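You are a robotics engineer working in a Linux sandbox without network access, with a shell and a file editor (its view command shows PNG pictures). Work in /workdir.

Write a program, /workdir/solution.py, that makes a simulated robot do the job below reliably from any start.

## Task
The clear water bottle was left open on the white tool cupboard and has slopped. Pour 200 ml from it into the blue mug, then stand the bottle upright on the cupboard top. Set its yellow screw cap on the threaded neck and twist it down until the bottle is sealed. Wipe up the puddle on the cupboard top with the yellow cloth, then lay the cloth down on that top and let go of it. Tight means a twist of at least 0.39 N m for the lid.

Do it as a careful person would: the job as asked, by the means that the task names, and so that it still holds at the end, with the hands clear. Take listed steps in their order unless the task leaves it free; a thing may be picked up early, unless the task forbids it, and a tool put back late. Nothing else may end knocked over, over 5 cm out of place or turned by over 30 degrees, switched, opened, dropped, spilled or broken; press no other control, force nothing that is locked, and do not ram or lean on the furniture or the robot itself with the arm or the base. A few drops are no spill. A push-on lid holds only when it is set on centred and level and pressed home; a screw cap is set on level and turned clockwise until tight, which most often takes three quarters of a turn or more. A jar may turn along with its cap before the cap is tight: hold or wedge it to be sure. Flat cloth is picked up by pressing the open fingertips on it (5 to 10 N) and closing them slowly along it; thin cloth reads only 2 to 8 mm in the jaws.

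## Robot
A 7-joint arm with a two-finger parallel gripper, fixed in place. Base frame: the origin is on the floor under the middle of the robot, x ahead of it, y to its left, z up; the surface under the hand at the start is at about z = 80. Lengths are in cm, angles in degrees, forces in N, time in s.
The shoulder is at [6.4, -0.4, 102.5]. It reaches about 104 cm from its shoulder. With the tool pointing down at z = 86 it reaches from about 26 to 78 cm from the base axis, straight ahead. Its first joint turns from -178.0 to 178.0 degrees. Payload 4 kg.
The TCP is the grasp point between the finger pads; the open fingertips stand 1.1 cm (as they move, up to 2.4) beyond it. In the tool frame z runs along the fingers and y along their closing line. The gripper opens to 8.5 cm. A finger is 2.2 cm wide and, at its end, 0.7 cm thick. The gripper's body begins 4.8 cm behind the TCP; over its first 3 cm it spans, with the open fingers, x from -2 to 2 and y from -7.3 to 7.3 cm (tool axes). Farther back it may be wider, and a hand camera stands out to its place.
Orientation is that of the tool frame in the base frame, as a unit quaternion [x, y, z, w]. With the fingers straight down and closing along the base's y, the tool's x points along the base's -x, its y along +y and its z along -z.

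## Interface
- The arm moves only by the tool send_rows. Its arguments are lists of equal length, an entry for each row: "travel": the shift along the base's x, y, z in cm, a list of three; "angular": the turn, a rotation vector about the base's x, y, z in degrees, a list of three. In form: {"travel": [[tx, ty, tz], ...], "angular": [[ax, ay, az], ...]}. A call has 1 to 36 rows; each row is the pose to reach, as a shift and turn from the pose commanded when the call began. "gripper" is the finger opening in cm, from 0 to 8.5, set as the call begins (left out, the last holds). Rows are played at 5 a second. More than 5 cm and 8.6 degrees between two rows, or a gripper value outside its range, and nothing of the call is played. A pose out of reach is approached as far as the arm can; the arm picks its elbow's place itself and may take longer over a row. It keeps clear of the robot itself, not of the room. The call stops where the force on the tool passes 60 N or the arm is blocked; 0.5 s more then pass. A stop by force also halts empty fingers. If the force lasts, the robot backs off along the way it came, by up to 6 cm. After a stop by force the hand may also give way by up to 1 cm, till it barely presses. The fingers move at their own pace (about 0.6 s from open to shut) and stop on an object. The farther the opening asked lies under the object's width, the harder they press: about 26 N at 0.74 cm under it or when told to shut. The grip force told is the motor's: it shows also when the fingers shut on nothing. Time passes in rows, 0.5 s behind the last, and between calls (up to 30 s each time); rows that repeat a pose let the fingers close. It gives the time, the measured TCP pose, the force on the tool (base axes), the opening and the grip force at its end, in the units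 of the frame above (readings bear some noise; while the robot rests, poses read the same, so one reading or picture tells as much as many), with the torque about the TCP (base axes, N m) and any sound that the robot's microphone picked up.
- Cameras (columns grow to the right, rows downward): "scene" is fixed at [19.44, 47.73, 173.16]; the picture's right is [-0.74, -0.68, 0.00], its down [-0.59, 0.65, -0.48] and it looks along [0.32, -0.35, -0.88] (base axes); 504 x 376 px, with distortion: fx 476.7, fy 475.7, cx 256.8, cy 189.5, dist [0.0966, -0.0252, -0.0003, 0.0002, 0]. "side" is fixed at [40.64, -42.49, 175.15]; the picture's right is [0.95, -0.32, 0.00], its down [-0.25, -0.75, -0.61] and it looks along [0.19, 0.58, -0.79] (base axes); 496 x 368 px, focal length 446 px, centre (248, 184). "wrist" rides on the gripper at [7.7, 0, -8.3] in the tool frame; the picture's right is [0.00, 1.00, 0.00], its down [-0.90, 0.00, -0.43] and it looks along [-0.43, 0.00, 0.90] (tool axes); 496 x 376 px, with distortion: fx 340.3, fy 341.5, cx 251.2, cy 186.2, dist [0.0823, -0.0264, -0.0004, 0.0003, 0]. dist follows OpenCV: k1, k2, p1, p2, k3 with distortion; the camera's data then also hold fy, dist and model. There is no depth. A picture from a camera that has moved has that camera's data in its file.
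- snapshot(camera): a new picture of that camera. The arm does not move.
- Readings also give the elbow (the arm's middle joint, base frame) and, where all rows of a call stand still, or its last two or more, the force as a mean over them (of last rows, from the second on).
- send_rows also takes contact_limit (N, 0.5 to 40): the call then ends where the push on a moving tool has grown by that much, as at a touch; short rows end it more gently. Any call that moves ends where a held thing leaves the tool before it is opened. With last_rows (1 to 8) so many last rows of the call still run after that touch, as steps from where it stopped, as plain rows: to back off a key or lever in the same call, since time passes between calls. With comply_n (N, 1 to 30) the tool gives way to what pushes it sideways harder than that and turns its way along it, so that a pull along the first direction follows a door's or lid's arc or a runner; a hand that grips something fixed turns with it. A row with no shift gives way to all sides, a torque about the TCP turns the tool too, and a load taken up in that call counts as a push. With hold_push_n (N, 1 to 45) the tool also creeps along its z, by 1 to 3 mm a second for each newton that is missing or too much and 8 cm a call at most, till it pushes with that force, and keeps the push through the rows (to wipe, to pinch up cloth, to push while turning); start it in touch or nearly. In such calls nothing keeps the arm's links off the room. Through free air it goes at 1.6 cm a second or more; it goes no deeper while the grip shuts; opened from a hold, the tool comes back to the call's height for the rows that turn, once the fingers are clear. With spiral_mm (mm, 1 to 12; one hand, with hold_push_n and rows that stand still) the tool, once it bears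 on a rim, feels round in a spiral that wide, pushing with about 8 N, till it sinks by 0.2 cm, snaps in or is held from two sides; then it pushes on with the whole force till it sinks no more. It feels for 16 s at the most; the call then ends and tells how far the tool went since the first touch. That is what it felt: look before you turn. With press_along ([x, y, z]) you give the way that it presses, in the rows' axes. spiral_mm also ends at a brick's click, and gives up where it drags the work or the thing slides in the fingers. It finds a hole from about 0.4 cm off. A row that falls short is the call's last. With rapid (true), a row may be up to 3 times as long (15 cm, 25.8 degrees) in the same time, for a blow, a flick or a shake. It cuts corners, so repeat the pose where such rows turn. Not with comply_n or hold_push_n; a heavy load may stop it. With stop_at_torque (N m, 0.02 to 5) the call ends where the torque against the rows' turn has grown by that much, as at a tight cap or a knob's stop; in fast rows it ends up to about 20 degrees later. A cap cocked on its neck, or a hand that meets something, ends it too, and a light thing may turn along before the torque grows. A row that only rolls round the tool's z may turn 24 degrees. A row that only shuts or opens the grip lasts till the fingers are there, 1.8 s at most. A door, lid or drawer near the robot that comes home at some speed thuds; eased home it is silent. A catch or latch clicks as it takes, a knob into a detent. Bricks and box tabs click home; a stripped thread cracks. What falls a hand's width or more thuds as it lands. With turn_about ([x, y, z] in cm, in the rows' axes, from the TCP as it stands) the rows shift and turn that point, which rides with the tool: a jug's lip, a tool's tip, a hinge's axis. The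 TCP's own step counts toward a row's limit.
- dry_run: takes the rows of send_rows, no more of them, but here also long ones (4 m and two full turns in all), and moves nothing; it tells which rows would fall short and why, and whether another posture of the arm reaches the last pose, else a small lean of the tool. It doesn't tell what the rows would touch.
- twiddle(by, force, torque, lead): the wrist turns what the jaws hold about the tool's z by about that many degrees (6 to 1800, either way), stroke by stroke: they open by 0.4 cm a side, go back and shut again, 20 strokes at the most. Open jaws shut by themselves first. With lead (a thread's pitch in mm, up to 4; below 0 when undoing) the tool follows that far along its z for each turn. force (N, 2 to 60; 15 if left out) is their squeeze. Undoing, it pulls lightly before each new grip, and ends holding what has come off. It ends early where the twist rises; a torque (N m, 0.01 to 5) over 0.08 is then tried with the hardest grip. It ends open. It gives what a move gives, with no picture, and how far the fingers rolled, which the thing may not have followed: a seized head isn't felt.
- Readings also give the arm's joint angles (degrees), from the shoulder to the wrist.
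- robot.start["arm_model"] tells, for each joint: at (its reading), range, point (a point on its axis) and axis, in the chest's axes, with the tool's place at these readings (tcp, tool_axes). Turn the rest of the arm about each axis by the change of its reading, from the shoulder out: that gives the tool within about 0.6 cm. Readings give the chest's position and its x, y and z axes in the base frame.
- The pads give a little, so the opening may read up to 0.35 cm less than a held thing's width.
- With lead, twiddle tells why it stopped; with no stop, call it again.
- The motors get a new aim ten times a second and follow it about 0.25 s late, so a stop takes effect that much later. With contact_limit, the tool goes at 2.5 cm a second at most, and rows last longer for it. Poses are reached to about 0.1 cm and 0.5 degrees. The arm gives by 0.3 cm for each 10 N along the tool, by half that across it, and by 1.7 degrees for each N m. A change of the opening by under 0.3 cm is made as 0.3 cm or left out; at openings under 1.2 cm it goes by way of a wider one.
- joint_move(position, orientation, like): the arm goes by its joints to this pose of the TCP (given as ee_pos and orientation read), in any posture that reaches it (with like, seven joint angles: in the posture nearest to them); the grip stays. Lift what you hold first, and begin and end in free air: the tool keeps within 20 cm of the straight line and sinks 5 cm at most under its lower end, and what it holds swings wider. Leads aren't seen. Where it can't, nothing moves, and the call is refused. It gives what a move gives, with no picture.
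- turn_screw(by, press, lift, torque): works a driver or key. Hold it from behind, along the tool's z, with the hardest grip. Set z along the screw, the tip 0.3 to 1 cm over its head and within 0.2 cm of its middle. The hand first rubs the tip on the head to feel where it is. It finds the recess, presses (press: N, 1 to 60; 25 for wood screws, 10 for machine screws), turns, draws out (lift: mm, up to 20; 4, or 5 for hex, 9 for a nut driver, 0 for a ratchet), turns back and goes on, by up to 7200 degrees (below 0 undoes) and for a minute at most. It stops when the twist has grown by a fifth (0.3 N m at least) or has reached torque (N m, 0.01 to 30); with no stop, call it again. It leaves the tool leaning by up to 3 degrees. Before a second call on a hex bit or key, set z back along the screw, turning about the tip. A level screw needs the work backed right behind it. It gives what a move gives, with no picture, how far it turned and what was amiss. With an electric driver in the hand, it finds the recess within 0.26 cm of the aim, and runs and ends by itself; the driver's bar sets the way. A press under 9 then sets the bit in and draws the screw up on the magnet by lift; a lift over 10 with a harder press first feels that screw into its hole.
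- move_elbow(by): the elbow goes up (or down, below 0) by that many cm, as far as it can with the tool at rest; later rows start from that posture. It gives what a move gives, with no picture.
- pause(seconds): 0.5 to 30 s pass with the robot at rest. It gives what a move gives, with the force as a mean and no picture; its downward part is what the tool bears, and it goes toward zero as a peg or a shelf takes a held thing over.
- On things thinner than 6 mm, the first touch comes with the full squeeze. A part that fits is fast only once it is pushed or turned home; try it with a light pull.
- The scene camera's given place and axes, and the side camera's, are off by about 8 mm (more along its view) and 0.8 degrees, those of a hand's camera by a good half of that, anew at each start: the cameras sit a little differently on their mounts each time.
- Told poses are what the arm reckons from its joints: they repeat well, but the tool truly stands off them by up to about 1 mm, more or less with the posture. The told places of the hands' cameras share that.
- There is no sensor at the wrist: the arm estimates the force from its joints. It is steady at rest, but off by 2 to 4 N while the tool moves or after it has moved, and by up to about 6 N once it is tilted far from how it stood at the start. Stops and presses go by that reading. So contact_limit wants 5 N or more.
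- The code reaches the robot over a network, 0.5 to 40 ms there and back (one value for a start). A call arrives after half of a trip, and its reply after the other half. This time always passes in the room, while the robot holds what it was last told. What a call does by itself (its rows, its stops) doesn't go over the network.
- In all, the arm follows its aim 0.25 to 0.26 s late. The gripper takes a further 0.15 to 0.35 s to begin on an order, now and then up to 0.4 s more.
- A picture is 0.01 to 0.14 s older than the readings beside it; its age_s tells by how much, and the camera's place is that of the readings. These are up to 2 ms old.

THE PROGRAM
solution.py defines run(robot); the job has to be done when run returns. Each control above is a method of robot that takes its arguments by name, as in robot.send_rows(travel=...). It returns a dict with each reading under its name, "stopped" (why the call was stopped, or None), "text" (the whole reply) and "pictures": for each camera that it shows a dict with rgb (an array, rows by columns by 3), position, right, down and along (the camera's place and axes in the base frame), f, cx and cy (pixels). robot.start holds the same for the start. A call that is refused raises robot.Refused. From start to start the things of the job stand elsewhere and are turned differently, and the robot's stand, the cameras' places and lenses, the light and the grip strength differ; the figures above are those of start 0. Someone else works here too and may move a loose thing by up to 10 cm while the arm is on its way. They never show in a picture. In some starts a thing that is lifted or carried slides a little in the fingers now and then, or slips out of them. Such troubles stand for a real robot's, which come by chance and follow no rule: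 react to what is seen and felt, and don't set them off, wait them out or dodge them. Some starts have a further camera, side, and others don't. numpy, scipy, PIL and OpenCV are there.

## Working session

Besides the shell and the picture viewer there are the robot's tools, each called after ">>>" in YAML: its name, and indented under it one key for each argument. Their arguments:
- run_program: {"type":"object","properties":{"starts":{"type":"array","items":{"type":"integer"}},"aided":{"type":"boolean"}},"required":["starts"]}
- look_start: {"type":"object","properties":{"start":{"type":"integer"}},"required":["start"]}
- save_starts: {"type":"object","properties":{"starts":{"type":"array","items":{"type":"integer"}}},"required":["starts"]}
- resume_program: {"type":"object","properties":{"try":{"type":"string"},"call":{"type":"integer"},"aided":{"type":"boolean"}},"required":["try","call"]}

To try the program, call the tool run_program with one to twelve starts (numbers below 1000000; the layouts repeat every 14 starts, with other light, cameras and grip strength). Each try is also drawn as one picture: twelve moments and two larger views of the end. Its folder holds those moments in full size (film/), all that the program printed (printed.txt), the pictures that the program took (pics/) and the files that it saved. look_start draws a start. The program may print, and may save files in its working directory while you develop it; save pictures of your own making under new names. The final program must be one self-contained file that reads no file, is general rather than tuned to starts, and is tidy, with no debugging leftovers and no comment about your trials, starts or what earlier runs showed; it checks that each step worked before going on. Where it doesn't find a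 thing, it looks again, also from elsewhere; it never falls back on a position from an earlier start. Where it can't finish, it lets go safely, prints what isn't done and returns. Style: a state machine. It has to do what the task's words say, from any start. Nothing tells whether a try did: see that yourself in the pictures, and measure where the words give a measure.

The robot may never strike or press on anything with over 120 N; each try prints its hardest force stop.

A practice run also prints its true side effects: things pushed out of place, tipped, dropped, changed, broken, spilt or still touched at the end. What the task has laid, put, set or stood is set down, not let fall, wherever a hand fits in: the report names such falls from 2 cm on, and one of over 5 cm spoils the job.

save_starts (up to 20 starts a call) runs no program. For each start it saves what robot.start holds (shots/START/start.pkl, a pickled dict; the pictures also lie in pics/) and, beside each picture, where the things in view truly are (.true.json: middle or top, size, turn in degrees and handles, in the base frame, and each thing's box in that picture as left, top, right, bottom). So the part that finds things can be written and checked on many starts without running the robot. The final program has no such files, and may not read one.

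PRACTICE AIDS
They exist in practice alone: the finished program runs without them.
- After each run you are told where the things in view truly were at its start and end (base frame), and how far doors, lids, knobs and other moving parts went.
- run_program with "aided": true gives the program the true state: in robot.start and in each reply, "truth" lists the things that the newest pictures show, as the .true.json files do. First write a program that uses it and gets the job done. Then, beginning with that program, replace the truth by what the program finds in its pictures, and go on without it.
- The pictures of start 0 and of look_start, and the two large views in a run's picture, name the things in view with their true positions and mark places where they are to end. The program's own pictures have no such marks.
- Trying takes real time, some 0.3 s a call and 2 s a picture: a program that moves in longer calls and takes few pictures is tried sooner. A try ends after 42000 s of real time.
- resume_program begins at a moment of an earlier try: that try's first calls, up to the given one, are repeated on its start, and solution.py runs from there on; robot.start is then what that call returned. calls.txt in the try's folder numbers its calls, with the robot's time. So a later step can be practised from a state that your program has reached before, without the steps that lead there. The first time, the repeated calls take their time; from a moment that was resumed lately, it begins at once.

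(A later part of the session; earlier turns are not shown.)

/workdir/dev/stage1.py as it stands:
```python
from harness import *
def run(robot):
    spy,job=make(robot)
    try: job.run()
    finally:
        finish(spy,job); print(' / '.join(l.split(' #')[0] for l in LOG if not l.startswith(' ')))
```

```bash
cd /workdir; cat solution.py; wc -l src/*.py dev/*.py; cat src/p5_job.py
```

```text
import sys
sys.path.insert(0,'/workdir/dev')
from stage1 import run
   430 src/p1_core.py
   255 src/p2_vision.py
   281 src/p3_eyes.py
   239 src/p4_job.py
   523 src/p5_job.py
    15 dev/calls.py
    28 dev/corner.py
     4 dev/ed.py
    32 dev/exp1.py
    19 dev/exp10.py
    18 dev/exp11.py
    17 dev/exp12.py
    24 dev/exp13.py
    10 dev/exp14.py
    15 dev/exp15.py
    13 dev/exp16.py
    17 dev/exp2.py
    24 dev/exp3.py
    13 dev/exp4.py
    12 dev/exp5.py
    16 dev/exp6.py
    18 dev/exp7.py
    33 dev/exp8.py
     6 dev/exp9.py
    25 dev/exp_pour.py
    23 dev/exp_slip.py
    20 dev/exp_tw.py
    11 dev/fur.py
    68 dev/harness.py
     7 dev/hybrid.py
     9 dev/k1.py
     7 dev/lay.py
   140 dev/lib.py
     8 dev/m1.py
    10 dev/mont.py
    23 dev/rect.py
    21 dev/replay.py
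    27 dev/sheet.py
     6 dev/stage1.py
    18 dev/t_dbg.py
    15 dev/t_fill.py
     8 dev/t_fill0.py
    13 dev/t_fix.py
    23 dev/t_flow.py
    30 dev/t_flow2.py
    46 dev/t_flow3.py
    38 dev/t_flow4.py
    14 dev/t_flow5.py
    13 dev/t_fur.py
    11 dev/t_marks.py
    27 dev/t_meter.py
    32 dev/t_mug.py
     9 dev/t_mug2.py
    35 dev/t_plan.py
    12 dev/t_pud.py
    15 dev/t_ring.py
     8 dev/t_ring2.py
  2834 total
from p4_job import *


# ------------------------------------------------------------------- the job

WEIGHINGS, FIRST_ML, STEP_ML = 4, 50, 150


class Job:
    """The state machine. Each state is a method that returns the next one, or None at the end."""
    VISITS = 8  # to one state, at most

    def __init__(self, robot):
        self.refused = robot.Refused
        self.arm, self.room = Arm(robot), Room()
        self.eyes = Eyes(robot, self.arm, self.room)
        self.moves = Moves(self.arm, Kinematics(robot.start), self.room)
        self.visits = Counter()
        self.to_do = ["pour the water", "stand the bottle up", "seal the bottle", "wipe up the puddle",
                      "lay the cloth down"]
        self.held = None  # name of what is in the fingers
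        self.home = None  # tool pose at which that was picked up
        self.with_bottle = self.pour  # the state that follows once the bottle is in the hand
        self.fill = USUAL_FILL  # ml in the bottle, and the doubt of that
        self.in_mug = 0.0
        self.stroke = None  # of the hand on the cap
        self.cap_in_hand = None  # middle of its underside, in the tool frame
        self.cap_look = None  # its yellow in the hand camera's picture
        self.cap_home = None  # where it lay
        self.wedge = None  # the way into the corner

    def run(self):
        state = self.survey
        try:
            while state:
                self.visits[state.__name__] += 1
                if self.visits[state.__name__] > self.VISITS:
                    raise Stuck(f"the step '{state.__name__}' keeps failing")
                state = state()
        except (Stuck, self.refused) as trouble:
            print(f"Stopped: {trouble}.")
            self.let_go()
        print(f"Not done: {', '.join(self.to_do)}." if self.to_do else "The job is done.")

    def finished(self, step):
        if step in self.to_do:
            self.to_do.remove(step)

    def let_go(self):
        """Puts what is held back where it came from, and takes the hand away."""
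        arm = self.arm
        with suppress(self.refused):
            if self.held:
                arm.move(self.home.raised_to(max(arm.pose.height, self.home.height + 2)), step=1.5, contact_limit=15)
                self.set_down(self.home.height + (2.0 if self.held == "cloth" else 0.0))
                arm.grip(min(arm.width + 2.5, 8.5))
            arm.move(arm.pose.moved(-6 * arm.pose.R[:, 2]), contact_limit=10)

    # ---------------------------------------------------- getting about, looking

    @staticmethod
    def need(plan, aim):
        if plan is None:
            raise Stuck(f"the arm finds no way to {aim}")
        return plan

    def travel(self, plan, opening):
        """Takes the empty hand to where a plan begins."""
        arm, kinematics = self.arm, self.moves.kinematics
        route = self.moves.planner.joint_route(arm.joints, plan.joints, arm.width)
        for pose, joints in zip([*map(kinematics.pose, route[:-1]), plan.path[0]], route):
            try:
                arrived = arm.swing(pose, joints)
            except self.refused:
                arrived = arm.play([*map(kinematics.pose, np.linspace(arm.joints, joints, 20)[1:-1]), pose, pose],
                                   contact_limit=20)
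            if not arrived:
                raise Stuck("the arm was stopped on its way")
        if abs(opening - arm.width) > 0.3:
            arm.grip(opening, rows=2)

    def look_at(self, target, distance, turn=-15, pitch=62, roll=0):
        self.travel(self.need(self.moves.view(self.eyes.pose_for, target, distance, turn, pitch, roll), "look"), 8.5)
        return self.eyes.look()

    def search(self, name):
        """Looks for a thing where it was last, then all over the top; gives the picture that shows it."""
        last, height = self.room.place_of(name), dict(bottle=16.0, mug=5.0).get(name, 0.0)
        spots = [] if last is None else [(last + height * UP, 50 if name == "cloth" else 36, -20, 70)]
        spots += [(self.room.point(u, v, height / 2), 50, turn, 70)
                  for u, v, turn in ((-22, 5, 0), (-2, -8, -30), (-14, 10, -50), (-26, -8, 20), (20, -8, -45))]
        for spot in spots:
            view = self.look_at(*spot)
            if name in view.found:
                return view
        raise Stuck(f"the {name} is nowhere to be seen")

    def last_look(self, name, aimed_at):
        """The small shift that a thing needs after one more look, or None if it has to be planned for anew."""
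        if name not in self.eyes.look().found:
            self.search(name)
            return None
        shift = self.room.place_of(name) - aimed_at
        return shift if np.linalg.norm(shift) < 0.7 else None

    def set_down(self, height):
        """Lowers what is held until it bears, at a little under that height of the TCP at the latest."""
        arm = self.arm
        for _ in range(3):
            before = arm.force[2]
            if not arm.touch((height - 0.25 - arm.pose.height) * UP) or arm.pose.height < height + 0.2:
                return
            if arm.force[2] - before > 5:
                return

    # ------------------------------------------------------------------ survey

    def survey(self):
        """Finds the cupboard and the things on it."""
        eyes, room = self.eyes, self.room
        if not eyes.guess_cupboard():
            return self.look_round
        views = []
        for u, v, h, *how in ((-21, 7, 6, 50, -10, 70, 0), (3, -6, 0, 44, -35, 68, 0), (-23, 11, 9, 42, -40, 60, -90)):
            views.append(self.look_at(room.point(u, v, h), *how))
            fit = eyes.fit_cupboard()
        if fit < 0.5:
            return self.look_round
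        for name in ("mug", "bottle", "cap", "puddle", "cloth"):
            if not any(name in view.found for view in views):
                views.append(self.search(name))
        eyes.renew_fixed()
        eyes.learn_blue()
        return self.take_bottle

    def look_round(self):
        """Takes new pictures, with the hand turned and a little higher."""
        arm = self.arm
        arm.move(arm.pose.turned(UP, np.copysign(50, arm.joints[6]), arm.pose.p).moved(2 * UP), contact_limit=15)
        self.eyes.snap()
        self.eyes.renew_fixed()
        return self.survey

    # ----------------------------------------------------------------- pouring

    def take_bottle(self):
        arm, moves, aimed_at = self.arm, self.moves, self.room.places["bottle"]
        plan = self.need(moves.grasp(), "grasp the bottle")
        moves.grip_pitch, opening = plan.detail
        moves.grip_height = GRASP_HEIGHT
        self.travel(plan, opening)
        shift = self.last_look("bottle", aimed_at)
        if shift is None:
            return self.take_bottle
        grasp = plan.path[-1].moved(shift)
        arm.move(grasp.backed(5.5))
        arm.move(grasp, grasp, step=1.2)
        arm.grip(5.3, rows=5)
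        if not 5.45 < arm.width < 6.4:
            return self.release_bottle
        self.held, self.home = "bottle", grasp
        self.eyes.forget("bottle")
        lifted = grasp.moved(CARRY_HEIGHT * UP)
        return self.with_bottle if self.carry([lifted]) and self.carry([lifted.backed(5.5)]) else self.release_bottle

    def holds_bottle(self):
        """Whether the bottle is still in the fingers and has not slid far down."""
        if self.arm.width < 5.45:
            return False
        height = self.eyes.height_of_grip(self.arm.pose.R @ pointing(0, self.moves.grip_pitch).T @ pointing(0, 0))
        if height is not None and height > GRASP_HEIGHT + 1.1:
            self.moves.grip_height = height
        return self.moves.grip_height == GRASP_HEIGHT

    def carry(self, poses):
        """Moves the bottle gently, a short leg at a time; False as soon as it has slipped."""
        rows = through([self.arm.pose, *poses], 1.2)
        for leg in np.array_split(np.arange(len(rows)), int(np.ceil(len(rows) / 7))):
            self.arm.play([rows[i] for i in leg])
            if not self.holds_bottle():
                return False
        return True

    def release_bottle(self):
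        """Stands a bottle that sits badly in the fingers where it is, to take it anew."""
        arm = self.arm
        if self.held and arm.width > 5.45:
            self.set_down(self.moves.grip_height - 0.6)
        self.leave_bottle()
        self.search("bottle")
        return self.take_bottle

    def leave_bottle(self):
        arm = self.arm
        arm.grip(8.5)
        self.held = None
        self.eyes.forget("bottle")
        self.room.places["bottle"] = at_height(arm.pose.p, 0)
        arm.move(arm.pose.backed(6), arm.pose.backed(9).moved(11 * UP), step=2.0)

    def pour(self):
        arm = self.arm
        way, heading, side = self.need(self.moves.pour(), "pour").detail
        if not self.carry(way):
            return self.release_bottle
        pose_at, flow = partial(self.moves.pour_pose, heading, side), Flow(*self.fill)
        tilt = flow.safe_tilt
        arm.play([pose_at(angle) for angle in np.linspace(0, tilt, 20)])
        if self.holds_bottle():
            if self.visits["pour"] > 3 or not self.eyes.mug_has_moved():
                tilt = self.meter_out(flow, pose_at, tilt)
                self.in_mug, self.fill = self.in_mug + flow.poured, (flow.remaining, 10.0)
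            self.with_bottle = self.stand_bottle
        arm.play([pose_at(angle) for angle in np.linspace(tilt, 0, 18)])
        return self.stand_bottle if self.holds_bottle() else self.release_bottle

    def meter_out(self, flow, pose_at, tilt):
        """Tips the bottle in a few steps, weighing it between them; gives the tilt it ends at."""
        arm, wanted = self.arm, TARGET_ML - self.in_mug
        upright = pose_at(0).R.T @ UP

        def turn(tilts, rows):
            arm.play([pose_at(angle) for angle in tilts])
            flow.turned(rows, np.degrees(np.arccos((arm.pose.R @ upright)[2])), arm.time)
            return tilts[-1]

        flow.time, flow.tilt, weighings = arm.time, tilt, WEIGHINGS
        for _ in range(40):
            soon, later = flow.outcomes(0, [1.1, 3.5])
            if soon > wanted or arm.width < 5.45:
                break
            if weighings >= WEIGHINGS and tilt < 97 and later < wanted:
                amount = min(wanted, flow.poured + (FIRST_ML if flow.poured < 15 else STEP_ML))
                steps = np.arange(1, 98.6 - tilt, 0.5)
                step = np.interp(amount, flow.outcomes(steps, 3.8), steps)
                rows = int(np.ceil(step / flow.ON))
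                tilt, weighings = turn(np.linspace(tilt, tilt + step, rows + 1)[1:], rows), 0
            else:
                arm.rest()
                flow.weighed(arm.force[2], arm.time)
                weighings += 1
        wait = np.abs(flow.outcomes(0, flow.ROW * np.arange(7)) - wanted).argmin()
        return turn([tilt] * wait + [tilt - flow.BACK * row for row in range(1, 7)], 6)

    def stand_bottle(self):
        plan = self.need(self.moves.stand(), "stand the bottle up")
        if not self.carry(plan.detail):
            return self.release_bottle
        self.set_down(plan.path[0].height)
        self.leave_bottle()
        if "bottle" not in self.eyes.look().found:
            self.search("bottle")
        self.finished("stand the bottle up")
        return self.check_mug

    def check_mug(self):
        """Reads the mug's level from two sides; what is missing is poured after."""
        readings = []
        for turn in (10, -35):
            view = self.look_at(at_height(self.room.places["mug"], 7), 24, turn, 54)
            readings.append(water_in_mug(view if "mug" in view.found else self.search("mug")))
        plausible = [reading for reading in readings if reading is not None and abs(reading - self.in_mug) < 45]
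        self.in_mug = np.mean(plausible or [self.in_mug])
        if self.in_mug < TARGET_ML - 10:
            self.eyes.renew_fixed()
            self.eyes.learn_blue()
            self.with_bottle = self.pour
            return self.take_bottle
        if self.in_mug < TARGET_ML + 20:
            self.finished("pour the water")
        return self.take_cap

    # ----------------------------------------------------------------- capping

    def take_cap(self):
        arm, aimed_at = self.arm, self.room.places["cap"]
        plan = self.need(self.moves.pick_cap(), "pick the cap up")
        self.travel(plan, CAP_OPENING)
        shift = self.last_look("cap", aimed_at)
        if shift is None:
            return self.take_cap
        grip, high, self.stroke = plan.detail
        grip = grip.moved(shift)
        arm.move(grip.moved(1.5 * UP), grip.moved(0.5 * UP), grip, grip, step=2.0)
        arm.settle_at(grip)
        arm.grip(2.5)
        self.held, self.home, self.cap_home = "cap", grip, self.room.places["cap"]
        self.note_cap_in_hand(self.cap_home)
        if not self.holds_cap():
            return self.put_cap_back
        self.eyes.forget("cap")
        arm.move(grip.moved(2 * UP), high)
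        return self.set_cap

    def note_cap_in_hand(self, under):
        self.cap_in_hand = self.arm.pose.to_local(under) * [1, 0, 1]
        self.cap_look = self.eyes.yellow_patch(self.cap_outline())

    def cap_outline(self):
        under = self.arm.pose.to_base(self.cap_in_hand)
        return np.vstack([circle(under + height * UP, CAP_RADIUS + 0.3) for height in (-0.1, CAP_HEIGHT + 0.3)])

    def holds_cap(self):
        return 2.85 < self.arm.width < 3.45

    def cap_sits_well(self, view):
        """Whether the cap is still where it was gripped."""
        return self.holds_cap() and (view.yellow * self.cap_look).sum() > 0.9 * (self.cap_look ** 2).sum()

    def put_cap_back(self):
        """Sets a cap that sits badly in the fingers down again, to take it anew."""
        arm = self.arm
        if self.holds_cap():
            arm.move(arm.pose.raised_to(max(arm.pose.height, BOTTLE_HEIGHT + 5)))
            arm.move(self.home.raised_to(arm.pose.height), self.home.moved(1.5 * UP))
            self.set_down(self.home.height)
        arm.grip(CAP_OPENING)
        arm.move(arm.pose.moved(5 * UP))
        self.held = None
        self.room.places["cap"] = at_height(self.home.to_base(self.cap_in_hand), 0)
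        self.search("cap")
        return self.take_cap

    def over_neck(self, height):
        """Tool pose that holds the cap's underside at that height on the bottle's axis."""
        axes = pointing(self.stroke.heading, 90 - self.stroke.lean)
        return Pose(at_height(self.room.places["bottle"], height) - axes @ self.cap_in_hand, axes)

    def set_cap(self):
        arm, aimed_at = self.arm, self.room.places["bottle"]
        arm.move(sighting(at_height(aimed_at, CAP_SEAT - 0.6), self.over_neck(0).R))
        view = self.eyes.look(skip=("cap",))
        if not (self.cap_sits_well(view) and "bottle" in view.found and apart(self.room.places["bottle"], aimed_at) < 1.5):
            return self.put_cap_back
        near = self.over_neck(BOTTLE_HEIGHT + 0.6)
        arm.move(near.moved(1.5 * UP), near, near, step=1.5)
        arm.settle_at(near, 0.07)
        arm.touch(-2.0 * UP, step=0.15)
        arm.press(8, -UP)
        if arm.pose.to_base(self.cap_in_hand)[2] - TOP > CAP_SEAT + 0.6:
            arm.move(arm.pose.moved(2 * UP))
            return self.set_cap if self.visits["set_cap"] % 2 else self.put_cap_back
        self.held = None
        return self.thread_cap

    def unload(self, along):
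        """Takes the push along a direction off, so that the hand stays put when it opens."""
        for _ in range(4):
            push = -self.arm.force @ along
            if push < 3.5:
                return
            self.arm.play([self.arm.pose.moved(-0.045 * push * along)] * 2)

    def thread_cap(self):
        """Runs the cap down stroke by stroke. Once it seats, the bottle merely turns along."""
        arm, (heading, lean, span) = self.arm, self.stroke
        axis = at_height(self.room.places["bottle"], CAP_SEAT + 0.15)
        start = cap_grip(axis, heading, lean, 0.25)
        for _ in range(int(np.ceil(430 / span))):
            arm.grip(0, rows=3)
            arm.press(8, -UP, rows=4)
            arm.press(8, -UP, arc(arm.pose, -UP, span, axis))
            self.unload(-UP)
            arm.grip(4.6, rows=2)
            arm.play([*arc(start, -UP, span, axis)[::-1], start, start])
        arm.move(start.moved(3 * UP), sighting(axis - 0.8 * UP, start.R))
        self.eyes.shapes["bottle"] = CAPPED
        self.eyes.shapes.pop("cap", None)
        self.eyes.current.pop("bottle", None)
        self.eyes.look()
        return self.tighten_cap

    def tighten_cap(self):
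        """Carries the bottle by its cap to where it can be tilted into the corner."""
        arm, aimed_at = self.arm, self.room.places["bottle"]
        plan = self.need(self.moves.wedge(), "wedge the bottle in the corner")
        self.travel(plan, 4.6)
        shift = self.last_look("bottle", aimed_at)
        if shift is None:
            return self.tighten_cap
        self.wedge = plan.detail
        grip, stood = self.wedge.grip.moved(shift), self.wedge.stood
        arm.move(grip.moved(1.5 * UP), grip, grip, step=1.5)
        arm.settle_at(grip)
        arm.grip(0)
        self.held, self.home = "bottle", stood
        self.note_cap_in_hand(at_height(aimed_at + shift, CAP_SEAT))
        arm.move(grip.moved(1.2 * UP), step=0.4)
        if self.holds_cap():
            arm.move(stood.moved(1.2 * UP), step=1.0)
        if not self.cap_sits_well(self.eyes.snap()):
            return self.regrip_cap
        if arm.touch(-2.0 * UP, limit=7, step=0.15) and abs(arm.pose.height - stood.height) < 0.45:
            return self.twist_in_corner
        return self.cap_came_off

    def leave_cap(self):
        """Opens the fingers on the bottle's cap and looks where the bottle stands."""
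        arm, under = self.arm, self.arm.pose.to_base(self.cap_in_hand)
        arm.grip(4.8)
        self.held = None
        arm.move(arm.pose.moved(3 * UP), sighting(under - 0.8 * UP, arm.pose.R))
        self.eyes.forget("bottle")
        self.room.places["bottle"] = at_height(under, 0)
        if "bottle" not in self.eyes.look().found:
            self.search("bottle")

    def regrip_cap(self):
        """Stands a bottle that has slid in the fingers down, to take it anew."""
        if self.holds_cap():
            self.set_down(self.home.height)
        self.leave_cap()
        return self.tighten_cap

    def cap_came_off(self):
        """The bottle did not come along, so the thread has not taken: the cap has to be set on anew."""
        self.held, self.home = "cap", Pose(self.cap_home - self.arm.pose.R @ self.cap_in_hand, self.arm.pose.R)
        self.eyes.shapes = dict(SHAPES)
        self.eyes.current.pop("bottle", None)
        return self.put_cap_back

    def twist_in_corner(self):
        arm, (_, stood, tilting, away, slide) = self.arm, self.wedge
        on_axis, down = self.cap_in_hand, stood.R.T @ -UP
        self.home = stood
        arm.play([stood, *tilting])
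        wedged = arm.touch(-(slide + 2.5) * away, limit=12, step=0.5)
        twist = self.twist(on_axis, down) if wedged and self.holds_cap() else 0.0
        turned = tilting[-1].R.T @ arm.pose.R
        back = [Pose(pose.to_base(on_axis - turned @ on_axis), pose.R @ turned) for pose in [*tilting[::-1], stood]]
        arm.move(back[0], step=0.7)
        arm.play(back)
        arm.touch(-1.2 * UP)
        self.leave_cap()
        if twist < TIGHT_NM and self.visits["twist_in_corner"] < 3:
            return self.tighten_cap
        if twist >= TIGHT_NM:
            self.finished("seal the bottle")
        return self.take_cloth

    def twist(self, on_axis, down):
        """Turns the cap of the wedged bottle in strokes, pushing ever harder; gives the greatest twist felt."""
        arm, touched, twists = self.arm, self.arm.pose.p, [0.0]
        axis = arm.pose.R @ down

        def turning(degrees, step):
            return arc(arm.pose, axis, degrees, arm.pose.to_base(on_axis), step)

        def pads_slip():
            return (arm.pose.p - touched) @ axis > 0.55

        for push in min(arm.squeeze, 27.0) * np.array([0.88, 1.0, 1.1]):
            arm.press(push, axis, rows=12)
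            idle, turned = arm.torque @ axis, 0.0
            while turned < WEDGE_TWIST and not pads_slip():
                arm.press(push, axis, turning(WEDGE_TWIST / 2, 2.0))
                twists.append(idle - arm.torque @ axis)
                turned += WEDGE_TWIST / 2
            slipped = pads_slip()
            self.unload(axis)
            if slipped:
                break
            arm.play(turning(-turned, 4.0))
        return max(twists)

    # ------------------------------------------------------------------ wiping

    def take_cloth(self):
        arm = self.arm
        self.search("cloth")
        plan = self.need(self.moves.pinch(), "pick the cloth up")
        self.travel(plan, CLOTH_OPENING)
        pinch = plan.path[-1]
        arm.move(pinch.moved(3 * UP))
        arm.touch(-3.5 * UP, limit=5, step=0.2)
        arm.press(7, -UP, rows=5)
        for opening in (5.2, 3.9, 2.6, 1.3, 0):
            arm.press(7, -UP, rows=4, gripper=opening)
        self.held, self.home = "cloth", pinch
        arm.move(arm.pose.moved(5 * UP), step=1.0)
        arm.move(plan.path[0], step=2.0)
        self.eyes.snap()
        return self.wipe if self.holds_cloth() else self.take_cloth

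    def holds_cloth(self):
        if self.arm.width < 0.15:
            self.held = None
        return self.held is not None

    def wipe(self):
        arm = self.arm
        (above, poses), lifted = self.need(self.moves.wipe(), "wipe").detail, arm.pose
        arm.move(above, poses[0].moved(1.5 * UP), step=2.0)
        if self.holds_cloth():
            arm.press(7, -UP, rows=8)
            for goal in [*poses[1:], *poses[-2::-1]]:
                arm.press(7, -UP, through([arm.pose, goal.raised_to(arm.pose.height)], 0.9))
        arm.move(arm.pose.raised_to(lifted.height), lifted, step=2.0)
        return self.lay_cloth if self.holds_cloth() else self.take_cloth

    def lay_cloth(self):
        arm = self.arm
        arm.move(arm.pose.raised_to(5.5), step=1.5)
        arm.touch(-2.0 * UP, limit=5)
        arm.grip(6.0)
        self.held = None
        arm.move(arm.pose.moved(15 * UP))
        return self.check_top

    def check_top(self):
        """Sees that the cloth lies on the top and that the puddle is gone."""
        self.search("cloth")
        place = self.room.place_of("puddle")
        self.eyes.forget("puddle")
        if "puddle" in self.look_at(place, 36, -35, 68).found:
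            return self.take_cloth
        self.finished("wipe up the puddle")
        self.finished("lay the cloth down")
        return None


def run(robot):
    Job(robot).run()
```

```bash
cd /workdir; cat dev/harness.py; cat dev/stage1.py; cat dev/ed.py
```

```text
"""dev wrapper: logs the states, compares with the truth; never part of the solution"""
import sys,time,pickle,os; sys.path[:0]=['/workdir/src','/workdir/dev']
import p5_job as J
from p5_job import *
np.set_printoptions(precision=2,suppress=True,linewidth=220)
LOG=[]
class Spy:
    def __init__(s,robot):
        s.r=robot; s.start=robot.start; s.Refused=robot.Refused; s.truth={}; s.n=0; s.t0=time.time(); s.calls=[]; s.see(robot.start); s.job=None; s.state=''
    def see(s,r):
        for t in r.get('truth',[]): s.truth[t['name']]=t
    def __getattr__(s,name):
        def f(**k):
            s.n+=1
            if s.n>600 or time.time()-s.t0>3000: raise RuntimeError('budget')
            try: r=getattr(s.r,name)(**k)
            except s.Refused as e:
                s.calls.append(dict(n=s.n,call=name,state=s.state,args=k,refused=str(e),truth={})); LOG.append('   ! %d %s refused: %s %s'%(s.n,name,e,np.round(k.get('like',0)))); raise
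            s.see(r)
            e={x:r[x] for x in r if x not in('pictures','text','truth','arm_model')}; e.update(n=s.n,call=name,state=s.state,args=k,truth=dict(s.truth))
            if name=='snapshot': e['pic']=r['pictures'][k['camera']]; e['ee']=s.last; 
            if 'ee_pos' in r: s.last=(r['ee_pos'],r['orientation'],r['grip_width'])
            s.calls.append(e)
            if r.get('sound') or (r.get('stopped') and 'changed by as much' not in r['stopped']): LOG.append('   ! %d %s %s %s'%(s.n,name,r.get('stopped'),r.get('sound')))
            return r
        return f
NAMES={'bottle':'water bottle','cap':'lid','mug':'mug','tape':'masking tape'}
def true_place(spy,n):
    t=spy.truth.get(NAMES[n])
    if t is None: return None
    p=np.array(t['centre'],float)
    return p-1.9*direction(t['yaw']) if n=='mug' else p
def rel(spy):
    l,b=spy.truth['lid'],spy.truth['water bottle']; ax=unit(np.array(l['centre'])-b['centre']); xs=[]
    for t in (l,b):
        h=direction(t['yaw']); xs.append(unit(h-UP*(h@ax)/ax[2]))
    return np.degrees(np.arctan2(np.cross(xs[0],xs[1])@ax,xs[0]@xs[1]))
def errors(job):
    spy=job.arm.robot; out=[]
    if not spy.truth or job.room.frame is None: return ''
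    for n,p in job.room.places.items():
        t=true_place(spy,n)
        if t is not None: out.append('%s %.2f'%(n,apart(p,t)))
    st=spy.state
    if st in('pour','check_mug'): out.append('ML %.0f left %.0f'%(job.in_mug,job.fill[0]))
    if st in('set_cap','thread_cap','tighten_cap','twist_in_corner','check_top') and 'lid' in spy.truth: out.append('REL %.1f lid z %.1f'%(rel(spy),spy.truth['lid']['centre'][2]))
    if job.held=='bottle' and st in('take_bottle','pour'): out.append('inhand %s'%job.arm.pose.to_local(spy.truth['water bottle']['centre']))
    return ' '.join(out)
def make(robot,quiet=False):
    spy=Spy(robot); job=Job(spy); spy.job=job
    for n in ['survey','take_bottle','pour','stand_bottle','check_mug','take_cap','set_cap','thread_cap','tighten_cap','take_cloth','wipe','lay_cloth','check_top','put_cap_back','look_round','release_bottle','regrip_cap','cap_came_off','twist_in_corner']:
        if hasattr(job,n):
            def wrap(fn,n=n):
                def g():
                    spy.state=n; n0=spy.n; t0=time.process_time()
                    try: return fn()
                    finally: LOG.append('%s #%d-%d t=%.0f cpu=%.0f | %s'%(n,n0+1,spy.n,job.arm.time,time.process_time()-t0,errors(job)))
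                g.__name__=n; return g
            setattr(job,n,wrap(getattr(job,n)))
    tw=job.twist
    def twist(*a):
        r=tw(*a); LOG.append('   twist %.2f squeeze %.0f'%(r,job.arm.squeeze)); return r
    job.twist=twist
    return spy,job
def finish(spy,job):
    st={k:v for k,v in spy.start.items()}
    pickle.dump(dict(start=st,calls=spy.calls),open('calls.pkl','wb'))
    open('log.txt','w').write('\n'.join(LOG)+'\n')
from harness import *
def run(robot):
    spy,job=make(robot)
    try: job.run()
    finally:
        finish(spy,job); print(' / '.join(l.split(' #')[0] for l in LOG if not l.startswith(' ')))
def sub(path,old,new,count=1):
    path='/workdir/'+path; s=open(path).read(); assert old in s,(path,old[:60]); open(path,'w').write(s.replace(old,new,count))
def between(path,a,b,new):
    path='/workdir/'+path; s=open(path).read(); i=s.index(a); j=s.index(b,i) if b else len(s); open(path,'w').write(s[:i]+new+s[j:])
```

```bash
cd /workdir; cat src/p1_core.py
```

```text
"""Pour 200 ml into the mug, seal the bottle and wipe up the puddle.

The job is a state machine (class Job). Each state looks, plans, acts, checks
the outcome and names the next state. Lengths are in cm, angles in degrees.

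The bottle is too light to resist the twist that seals it. So once the cap is
run down, the hand tilts the bottle by its cap and wedges its foot into the
corner between the wall and the parts cabinet for the last part of the turn.
"""
from collections import Counter, namedtuple
from contextlib import suppress
from functools import partial
from itertools import product
from operator import itemgetter

import cv2
import numpy as np
from scipy.ndimage import map_coordinates
from scipy.optimize import least_squares
from scipy.spatial.transform import Rotation

UP = np.array([0.0, 0.0, 1.0])
TOP = 80.0  # height of the cupboard top
LEAN_BACK = 16.0  # of the upper arm at most, because of the mast behind it

# The furniture, from the middle of the top: u to the right, v to the wall, h up.
HALF_WIDTH, HALF_DEPTH, WALL = 40.0, 20.0, 21.1
CABINET_LEFT, CABINET_RIGHT, CABINET_FRONT, CABINET_HEIGHT = -5.0, 35.0, 3.25, 29.2

# The things of the job.
BOTTLE_HEIGHT, BOTTLE_RADIUS, FOOT_RADIUS, LIP_RADIUS = 21.3, 3.05, 2.5, 1.1
BORE_HEIGHTS = [0.3, 0.9, 13.8, 15.1, 17.0, 18.6, 19.2, BOTTLE_HEIGHT]
BORE_RADII = [2.5, 2.95, 2.95, 2.48, 1.78, 1.2, 1.1, 1.08]  # of the bottle's inside at those heights
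RING_HEIGHT, RING_RADIUS = 19.6, 1.55  # of the yellow ring round its neck
GRASP_HEIGHT = 10.5  # of the TCP on the bottle
CAP_HEIGHT, CAP_RADIUS = 1.3, 1.6
CAP_SEAT = 20.4  # height of the cap's lower edge once it is screwed down
MUG_HEIGHT, MUG_RADIUS, MUG_BORE, MUG_FLOOR = 9.5, 3.85, 3.3, 0.4
TAPE_HEIGHT, TAPE_RADIUS = 2.5, 5.6

TARGET_ML = 200.0
USUAL_FILL = 345.0, 30.0  # ml in an opened bottle, and the doubt of that
TIGHT_NM = 0.39


class Stuck(Exception):
    """The job cannot go on."""


# ------------------------------------------------------------------ geometry

def unit(vector):
    return np.asarray(vector, float) / np.linalg.norm(vector)


def rotation(axis, degrees):
    """Rotation matrix about an axis; a stack of them for several angles."""
    return Rotation.from_rotvec(np.multiply.outer(np.radians(degrees), unit(axis))).as_matrix()


def turn_between(first, second):
    """Rotation vector, in degrees, that takes one set of axes to another."""
    return Rotation.from_matrix(second @ first.T).as_rotvec(degrees=True)


def direction(heading, pitch=0.0):
    """Unit vector with a heading about the vertical and a pitch below level."""
    heading, pitch = np.radians([heading, pitch])
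    return np.array([np.cos(heading) * np.cos(pitch), np.sin(heading) * np.cos(pitch), -np.sin(pitch)])


def heading_of(vector):
    return np.degrees(np.arctan2(vector[1], vector[0]))


def pointing(heading, pitch):
    """Axes with z along that direction and x, the camera's side, on top."""
    x, z = direction(heading, pitch - 90), direction(heading, pitch)
    return np.column_stack([x, np.cross(z, x), z])


def at_height(point, height):
    """The point above or below this one at a height over the cupboard top."""
    return np.array([point[0], point[1], TOP + height])


def apart(first, second):
    """Level distance between two points."""
    return np.hypot(first[0] - second[0], first[1] - second[1])


def circle(centre, radius, count=48):
    angle = np.linspace(0, 2 * np.pi, count, endpoint=False)
    return centre + radius * np.column_stack([np.cos(angle), np.sin(angle), 0 * angle])


def cylinder(foot, radius, high, low=0.0):
    """Points on both rims of an upright cylinder."""
    return np.vstack([circle(at_height(foot, height), radius) for height in (low, high)])


def area_of(outline):
    return cv2.contourArea(outline[:, :2].astype(np.float32))


def middle_of(outline):
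    moments = cv2.moments(outline[:, :2].astype(np.float32))
    return np.array([moments["m10"] / moments["m00"], moments["m01"] / moments["m00"], TOP])


class Pose(namedtuple("Pose", "p R")):
    """A place and a set of axes in the base frame."""

    def moved(self, shift):
        return Pose(self.p + shift, self.R)

    def turned(self, axis, degrees, about):
        turn = rotation(axis, degrees)
        return Pose(about + turn @ (self.p - about), turn @ self.R)

    def backed(self, distance):
        """The pose drawn back along the level part of its z."""
        return self.moved(-distance * direction(heading_of(self.R[:, 2])))

    def raised_to(self, height):
        return Pose(at_height(self.p, height), self.R)

    @property
    def height(self):
        return self.p[2] - TOP

    def to_base(self, points):
        return np.asarray(points, float) @ self.R.T + self.p

    def to_local(self, points):
        return (np.asarray(points, float) - self.p) @ self.R


def through(poses, step=3.0, turn_step=7.5):
    """Rows that lead from the first pose through the others in bounded steps."""
    rows = []
    for start, goal in zip(poses, poses[1:]):
        shift, turn = goal.p - start.p, turn_between(start.R, goal.R)
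        count = int(np.ceil(max(np.linalg.norm(shift) / step, np.linalg.norm(turn) / turn_step, 1)))
        parts = np.arange(1, count + 1) / count
        turns = Rotation.from_rotvec(np.outer(parts, turn), degrees=True).as_matrix()
        rows += [Pose(start.p + part * shift, each @ start.R) for part, each in zip(parts, turns)]
    return rows


def dense(poses):
    return [poses[0], *through(poses)]


def arc(pose, axis, degrees, about, step=7.5):
    """Rows that turn a pose about an axis through a point."""
    count = int(np.ceil(abs(degrees) / step))
    return [pose.turned(axis, degrees * i / count, about) for i in range(1, count + 1)]


# ------------------------------------------------------- the arm and the room

class Kinematics:
    """The arm's joints, both ways; the inverse keeps the elbow up."""

    def __init__(self, start):
        model = start["arm_model"]
        chest = Pose(np.array(start["chest position"]), np.array(start["chest axes"]).T)
        self.limits = np.array(model["range"])
        self.at = np.array(model["at"])
        self.points = chest.to_base(model["point"])
        self.axes = np.array(model["axis"]) @ chest.R.T
        self.tool = Pose(chest.to_base(model["tcp"]), chest.R @ np.array(model["tool_axes"]).T)
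        (tcp,), (self.straight,), (points,) = self.forward(np.zeros((1, 7)))
        self.shoulder = np.array([*points[0, :2], points[1, 2]])
        self.upper, self.fore, self.hand = np.diff([points[1, 2], points[3, 2], points[5, 2], tcp[2]])

    def forward(self, joints):
        """TCP, tool axes and the joints' places for each row of joint angles."""
        axes, shift, points = np.eye(3), np.zeros((len(joints), 3)), []
        for point, axis, change in zip(self.points, self.axes, (joints - self.at).T):
            points.append(axes @ point + shift)
            axes = axes @ rotation(axis, change)
            shift = points[-1] - axes @ point
        return axes @ self.tool.p + shift, axes @ self.tool.R, np.stack(points, 1)

    def pose(self, joints):
        (tcp,), (axes,), _ = self.forward(joints[None])
        return Pose(tcp, axes)

    def inverse(self, path, bend):
        """Joint angles along a path, with the wrist bent one way (1) or the other (-1)."""
        axes = np.array([pose.R for pose in path])
        x, y, z = (np.array([pose.p for pose in path]) - self.hand * axes[:, :, 2] - self.shoulder).T
        out, swing = np.hypot(x, y), np.arctan2(y, x)
        cosine = (out * out + z * z - self.upper ** 2 - self.fore ** 2) / (2 * self.upper * self.fore)
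        elbow = np.arccos(np.clip(cosine, -1, 1))
        lift = np.arctan2(out, z) - np.arctan2(self.fore * np.sin(elbow), self.upper + self.fore * np.cos(elbow))
        forearm = Rotation.from_euler("ZY", np.column_stack([swing, lift + elbow])).as_matrix()
        wrist = forearm.transpose(0, 2, 1) @ axes @ self.straight.T
        twist = np.unwrap(-np.arctan2(bend * wrist[:, 1, 2], bend * wrist[:, 0, 2]))
        roll = np.unwrap(-np.arctan2(bend * wrist[:, 2, 1], -bend * wrist[:, 2, 0]))
        flex = bend * np.arccos(np.clip(wrist[:, 2, 2], -1, 1))
        return np.degrees(np.column_stack([swing, lift, 0 * swing, elbow, twist, flex, roll]))


def fingertip(opening):
    """How far the fingertips stand beyond the TCP."""
    return np.interp(opening, [0, 3.2, 5.2, 6.5, 8.5], [2.4, 2.3, 2.05, 1.75, 1.1])


def hand_balls(opening):
    """Balls (x, y, z, radius in the tool frame) round the fingers, and round the rest of the hand."""
    half, tip = opening / 2, fingertip(opening)
    fingers = [(x, side * (half + 0.35), tip - 0.4, 0.45) for x in (-0.7, 0.7) for side in (-1, 1)]
    fingers += [(0, side * (half + 0.7), tip - 3.3, 1.2) for side in (-1, 1)]
    body = [(0, side * (3.3 + 0.45 * half), -6.0, 2.1) for side in (-1, 1)]
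    body += [(0, 0, z, 4.4) for z in (-9.5, -14, -19, -25, -31)]
    body += [(8.4, 0, -10.2, 2.9), (5.5, 2.2, -19, 3.2), (5.5, -2.2, -19, 3.2)]
    return np.array(fingers), np.array(body)


class Room:
    """Where the cupboard stands and where the things on it were last seen."""

    def __init__(self):
        self.frame = None
        self.places = {}  # name -> middle of the thing's foot
        self.handle = None  # heading of the mug's handle
        self.outlines = {}  # name -> polygon on the top, for the cloth and the puddle

    @property
    def ahead(self):
        """Heading towards the wall."""
        return heading_of(self.frame.R[:, 1])

    def point(self, u, v, h=0.0):
        return self.frame.to_base([u, v, h])

    def place_of(self, name):
        """Where a thing was last seen, or None."""
        return middle_of(self.outlines[name]) if name in self.outlines else self.places.get(name)

    def on_top(self, point, margin=0.0):
        u, v, _ = self.frame.to_local(point)
        return min(HALF_WIDTH - abs(u), HALF_DEPTH - abs(v)) > margin

    def cylinders(self):
        """The standing things as (name, foot, radius, height)."""
        sizes = dict(bottle=[(BOTTLE_RADIUS, 15.0), (1.9, BOTTLE_HEIGHT + 0.5)], cap=[(CAP_RADIUS, CAP_HEIGHT)],
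                     mug=[(MUG_RADIUS, MUG_HEIGHT)], tape=[(TAPE_RADIUS, TAPE_HEIGHT)])
        found = [(name, foot, *size) for name, foot in self.places.items() for size in sizes[name]]
        if "mug" in self.places and self.handle is not None:
            found += [("mug", self.places["mug"] + out * direction(self.handle), 1.3, height)
                      for out, height in ((4.8, 8.7), (6.6, 7.8))]
        return found

    def distance(self, points, skip=()):
        """Distance from each point to the nearest obstacle that is not skipped."""
        local = self.frame.to_local(points)
        nearest = WALL - local[..., 1]
        boxes = [("top", (-HALF_WIDTH, -HALF_DEPTH - 2, -TOP), (HALF_WIDTH, WALL, 0)),
                 ("cabinet", (CABINET_LEFT, CABINET_FRONT, 0), (CABINET_RIGHT, WALL, CABINET_HEIGHT)),
                 ("handles", (CABINET_LEFT + 2, CABINET_FRONT - 1.6, 4), (CABINET_RIGHT, WALL, CABINET_HEIGHT - 3)),
                 ("brackets", (CABINET_LEFT + 3, WALL - 9, 0), (CABINET_RIGHT, WALL, CABINET_HEIGHT + 9)),
                 ("peg rail", (-58, WALL - 10, 60.5), (-5, WALL, 70))]
        for name, low, high in boxes:
            if name not in skip:
                beyond = np.maximum(np.maximum(low - local, local - high), 0)
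                nearest = np.minimum(nearest, np.linalg.norm(beyond, axis=-1))
        for name, foot, radius, height in self.cylinders():
            if name not in skip:
                offset = points - foot
                out = np.maximum(np.linalg.norm(offset[..., :2], axis=-1) - radius, 0)
                nearest = np.minimum(nearest, np.hypot(out, np.maximum(offset[..., 2] - height, 0)))
        return nearest

    def free_radius(self, point, skip=()):
        """Radius of the bare, dry patch of the top round a point."""
        u, v, _ = self.frame.to_local(point)
        gaps = [HALF_WIDTH - abs(u), HALF_DEPTH - abs(v), self.distance(at_height(point, 1.0), ("top", *skip))]
        gaps += [-cv2.pointPolygonTest(outline[:, :2].astype(np.float32), (point[0], point[1]), True)
                 for name, outline in self.outlines.items() if name not in skip]
        return min(gaps)

    def in_sight(self, eye, target):
        """Whether the furniture leaves the line between two points free."""
        line = eye + np.outer(np.linspace(0, 0.93, 40), target - eye)
        return self.distance(line, ("top", "brackets", *self.places)).min() > 0


Plan = namedtuple("Plan", "cost joints path detail")


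class Planner:
    """Rates paths of the tool by their room to the obstacles and to the joints' limits."""

    def __init__(self, kinematics, room):
        self.kinematics, self.room = kinematics, room

    def clearances(self, joints, opening, skip=(), load=None):
        """Least distance to the room of the fingers with their load, and of the rest."""
        tcp, axes, points = self.kinematics.forward(joints)

        def gap(balls, ignored):
            centres = tcp[:, None] + balls[:, :3] @ axes.transpose(0, 2, 1)
            return (self.room.distance(centres, ignored) - balls[:, 3]).min()

        fingers, body = hand_balls(opening)
        if load is not None:
            fingers = np.vstack([fingers, load])
        forearm = np.stack([points[:, 5] + part * (points[:, 3] - points[:, 5]) for part in (0.3, 0.6, 1)], 1)
        rest = min(gap(body, skip), self.room.distance(forearm).min() - 5.3)
        return gap(fingers, ("top", *skip)), rest

    def rate(self, path, opening, skip=(), load=None, bends=(1, -1), penalty=0.0, detail=None):
        """The path as a Plan with its better wrist bend, or None if it cannot be driven."""
        plans = []
        for bend in bends:
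            joints = self.kinematics.inverse(path, bend)
            low, high = self.kinematics.limits.T
            spare = np.minimum(joints - low, high - joints).min(0)
            slack = [*((spare - [5, 5, 5, 5, 15, 5, 15]) / [20, 15, 20, 15, 40, 15, 40]),
                     (joints[:, 1].min() + LEAN_BACK) / 8, (joints[:, 3].min() - 18) / 20,
                     (np.abs(joints[:, 5]).min() - 10) / 20]
            if min(slack) > 0:
                fingers, rest = self.clearances(joints, opening, skip, load)
                slack += [fingers / 1.5, (rest - 0.3) / 2.5]
            if min(slack) > 0:
                shortfall = np.maximum(1 - np.array(slack), 0)
                cost = (shortfall ** 2).sum() + (shortfall[-2:] ** 4).sum() * 3 + np.abs(joints[0, 4]) / 900
                plans.append(Plan(cost + penalty, joints[0], path, detail))
        return best(plans)

    def joint_route(self, start, goal, opening):
        """Postures between which the joints can run straight, with the arm drawn in where needed."""
        def drawn_in(joints, lift, elbow):
            return np.array([joints[0], lift, 0, elbow, *joints[4:]])

        def room_on(route):
            joints = np.vstack([np.linspace(a, b, 25) for a, b in zip(route, route[1:])])
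            lowest = self.kinematics.forward(joints)[0][:, 2].min() - TOP
            return min(*self.clearances(joints, opening), lowest - 3.0)

        routes = [[start, goal]]
        for arm in product((-10, 0, 10, 20, 30, 40), (70, 85, 100, 115, 130)):
            routes += [[start, drawn_in(start + part * (goal - start), *arm), goal] for part in (0.3, 0.5, 0.7)]
            routes += [[start, drawn_in(start, *arm), drawn_in(goal, *arm), goal]]
        routes.sort(key=lambda route: np.abs(np.diff(route, axis=0)[:, :4]).sum() + 10 * len(route))
        wanted = min(3.0, 0.8 * room_on([start, start]), 0.8 * room_on([goal, goal]))
        route = next((route for route in routes if room_on(route) >= wanted), None) or max(routes, key=room_on)
        if room_on(route) < min(wanted, 0.5) - 0.3:
            raise Stuck("the arm finds no free way")
        return [each for a, b in zip(route, route[1:]) for each in self._legs(a, b)]

    def _legs(self, start, goal):
        """Splits a joint move until the tool keeps near its straight line in each part."""
        tcp = self.kinematics.forward(np.linspace(start, goal, 15))[0]
        bulge = np.linalg.norm(tcp - np.linspace(tcp[0], tcp[-1], 15), axis=1).max()
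        if bulge < 12 and tcp[:, 2].min() > min(tcp[0, 2], tcp[-1, 2]) - 2.5:
            return [goal]
        middle = (start + goal) / 2
        return self._legs(start, middle) + self._legs(middle, goal)


def best(plans):
    return min((plan for plan in plans if plan), key=lambda plan: plan.cost, default=None)


class Arm:
    """The robot's controls in terms of poses, and its latest readings."""

    def __init__(self, robot):
        self.robot = robot
        self._note(robot.start)

    def _note(self, reply):
        self.pose = Pose(np.array(reply["ee_pos"], float), Rotation.from_quat(reply["orientation"]).as_matrix())
        self.joints = np.array(reply["joint angles"], float)
        self.force = np.array(reply.get("mean force", reply["force"]), float)
        self.torque = np.array(reply["wrist_torque"], float)
        self.width, self.squeeze = reply["grip_width"], reply["grasp_force"]
        self.time, self.stopped = reply["time"], reply["stopped"]

    @property
    def bend(self):
        return 1 if self.joints[5] >= 0 else -1

    def play(self, path, **options):
        """Plays the poses as rows; False if the robot stopped on the way."""
        rows = through([self.pose, *path], 4.0, 8.0)
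        calls = int(np.ceil(len(rows) / 36))
        for index in np.array_split(np.arange(len(rows)), calls):
            self._note(self.robot.send_rows(
                travel=[(rows[i].p - self.pose.p).tolist() for i in index],
                angular=[turn_between(self.pose.R, rows[i].R).tolist() for i in index], **options))
            if self.stopped:
                return False
        return True

    def move(self, *goals, step=2.5, **options):
        """Goes straight through the poses; False if the robot stopped on the way."""
        return self.play(through([self.pose, *goals], step), **options)

    def settle_at(self, goal, within=0.12):
        """Takes out what is left between the tool and a pose nearby."""
        if np.linalg.norm(goal.p - self.pose.p) > within:
            self.play([goal, goal])

    def touch(self, shift, limit=6.0, step=0.25):
        """Goes by that shift at most; True if it met something."""
        return not self.move(self.pose.moved(shift), step=step, contact_limit=limit)

    def press(self, newtons, along, path=None, rows=6, **options):
        """Pushes that hard along a direction, standing still or following a path."""
        return self.play(path or [self.pose] * rows, hold_push_n=newtons, press_along=along.tolist(), **options)

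    def grip(self, opening, rows=4):
        self.play([self.pose] * rows, gripper=opening)

    def rest(self, seconds=0.5):
        self._note(self.robot.pause(seconds=seconds))

    def swing(self, pose, joints):
        """Goes to a pose by the joints, in the posture given."""
        self._note(self.robot.joint_move(position=pose.p.tolist(), like=joints.tolist(),
                                         orientation=Rotation.from_matrix(pose.R).as_quat().tolist()))
        if not self.stopped and np.linalg.norm(pose.p - self.pose.p) > 0.3:
            self.rest()
        return not self.stopped
```

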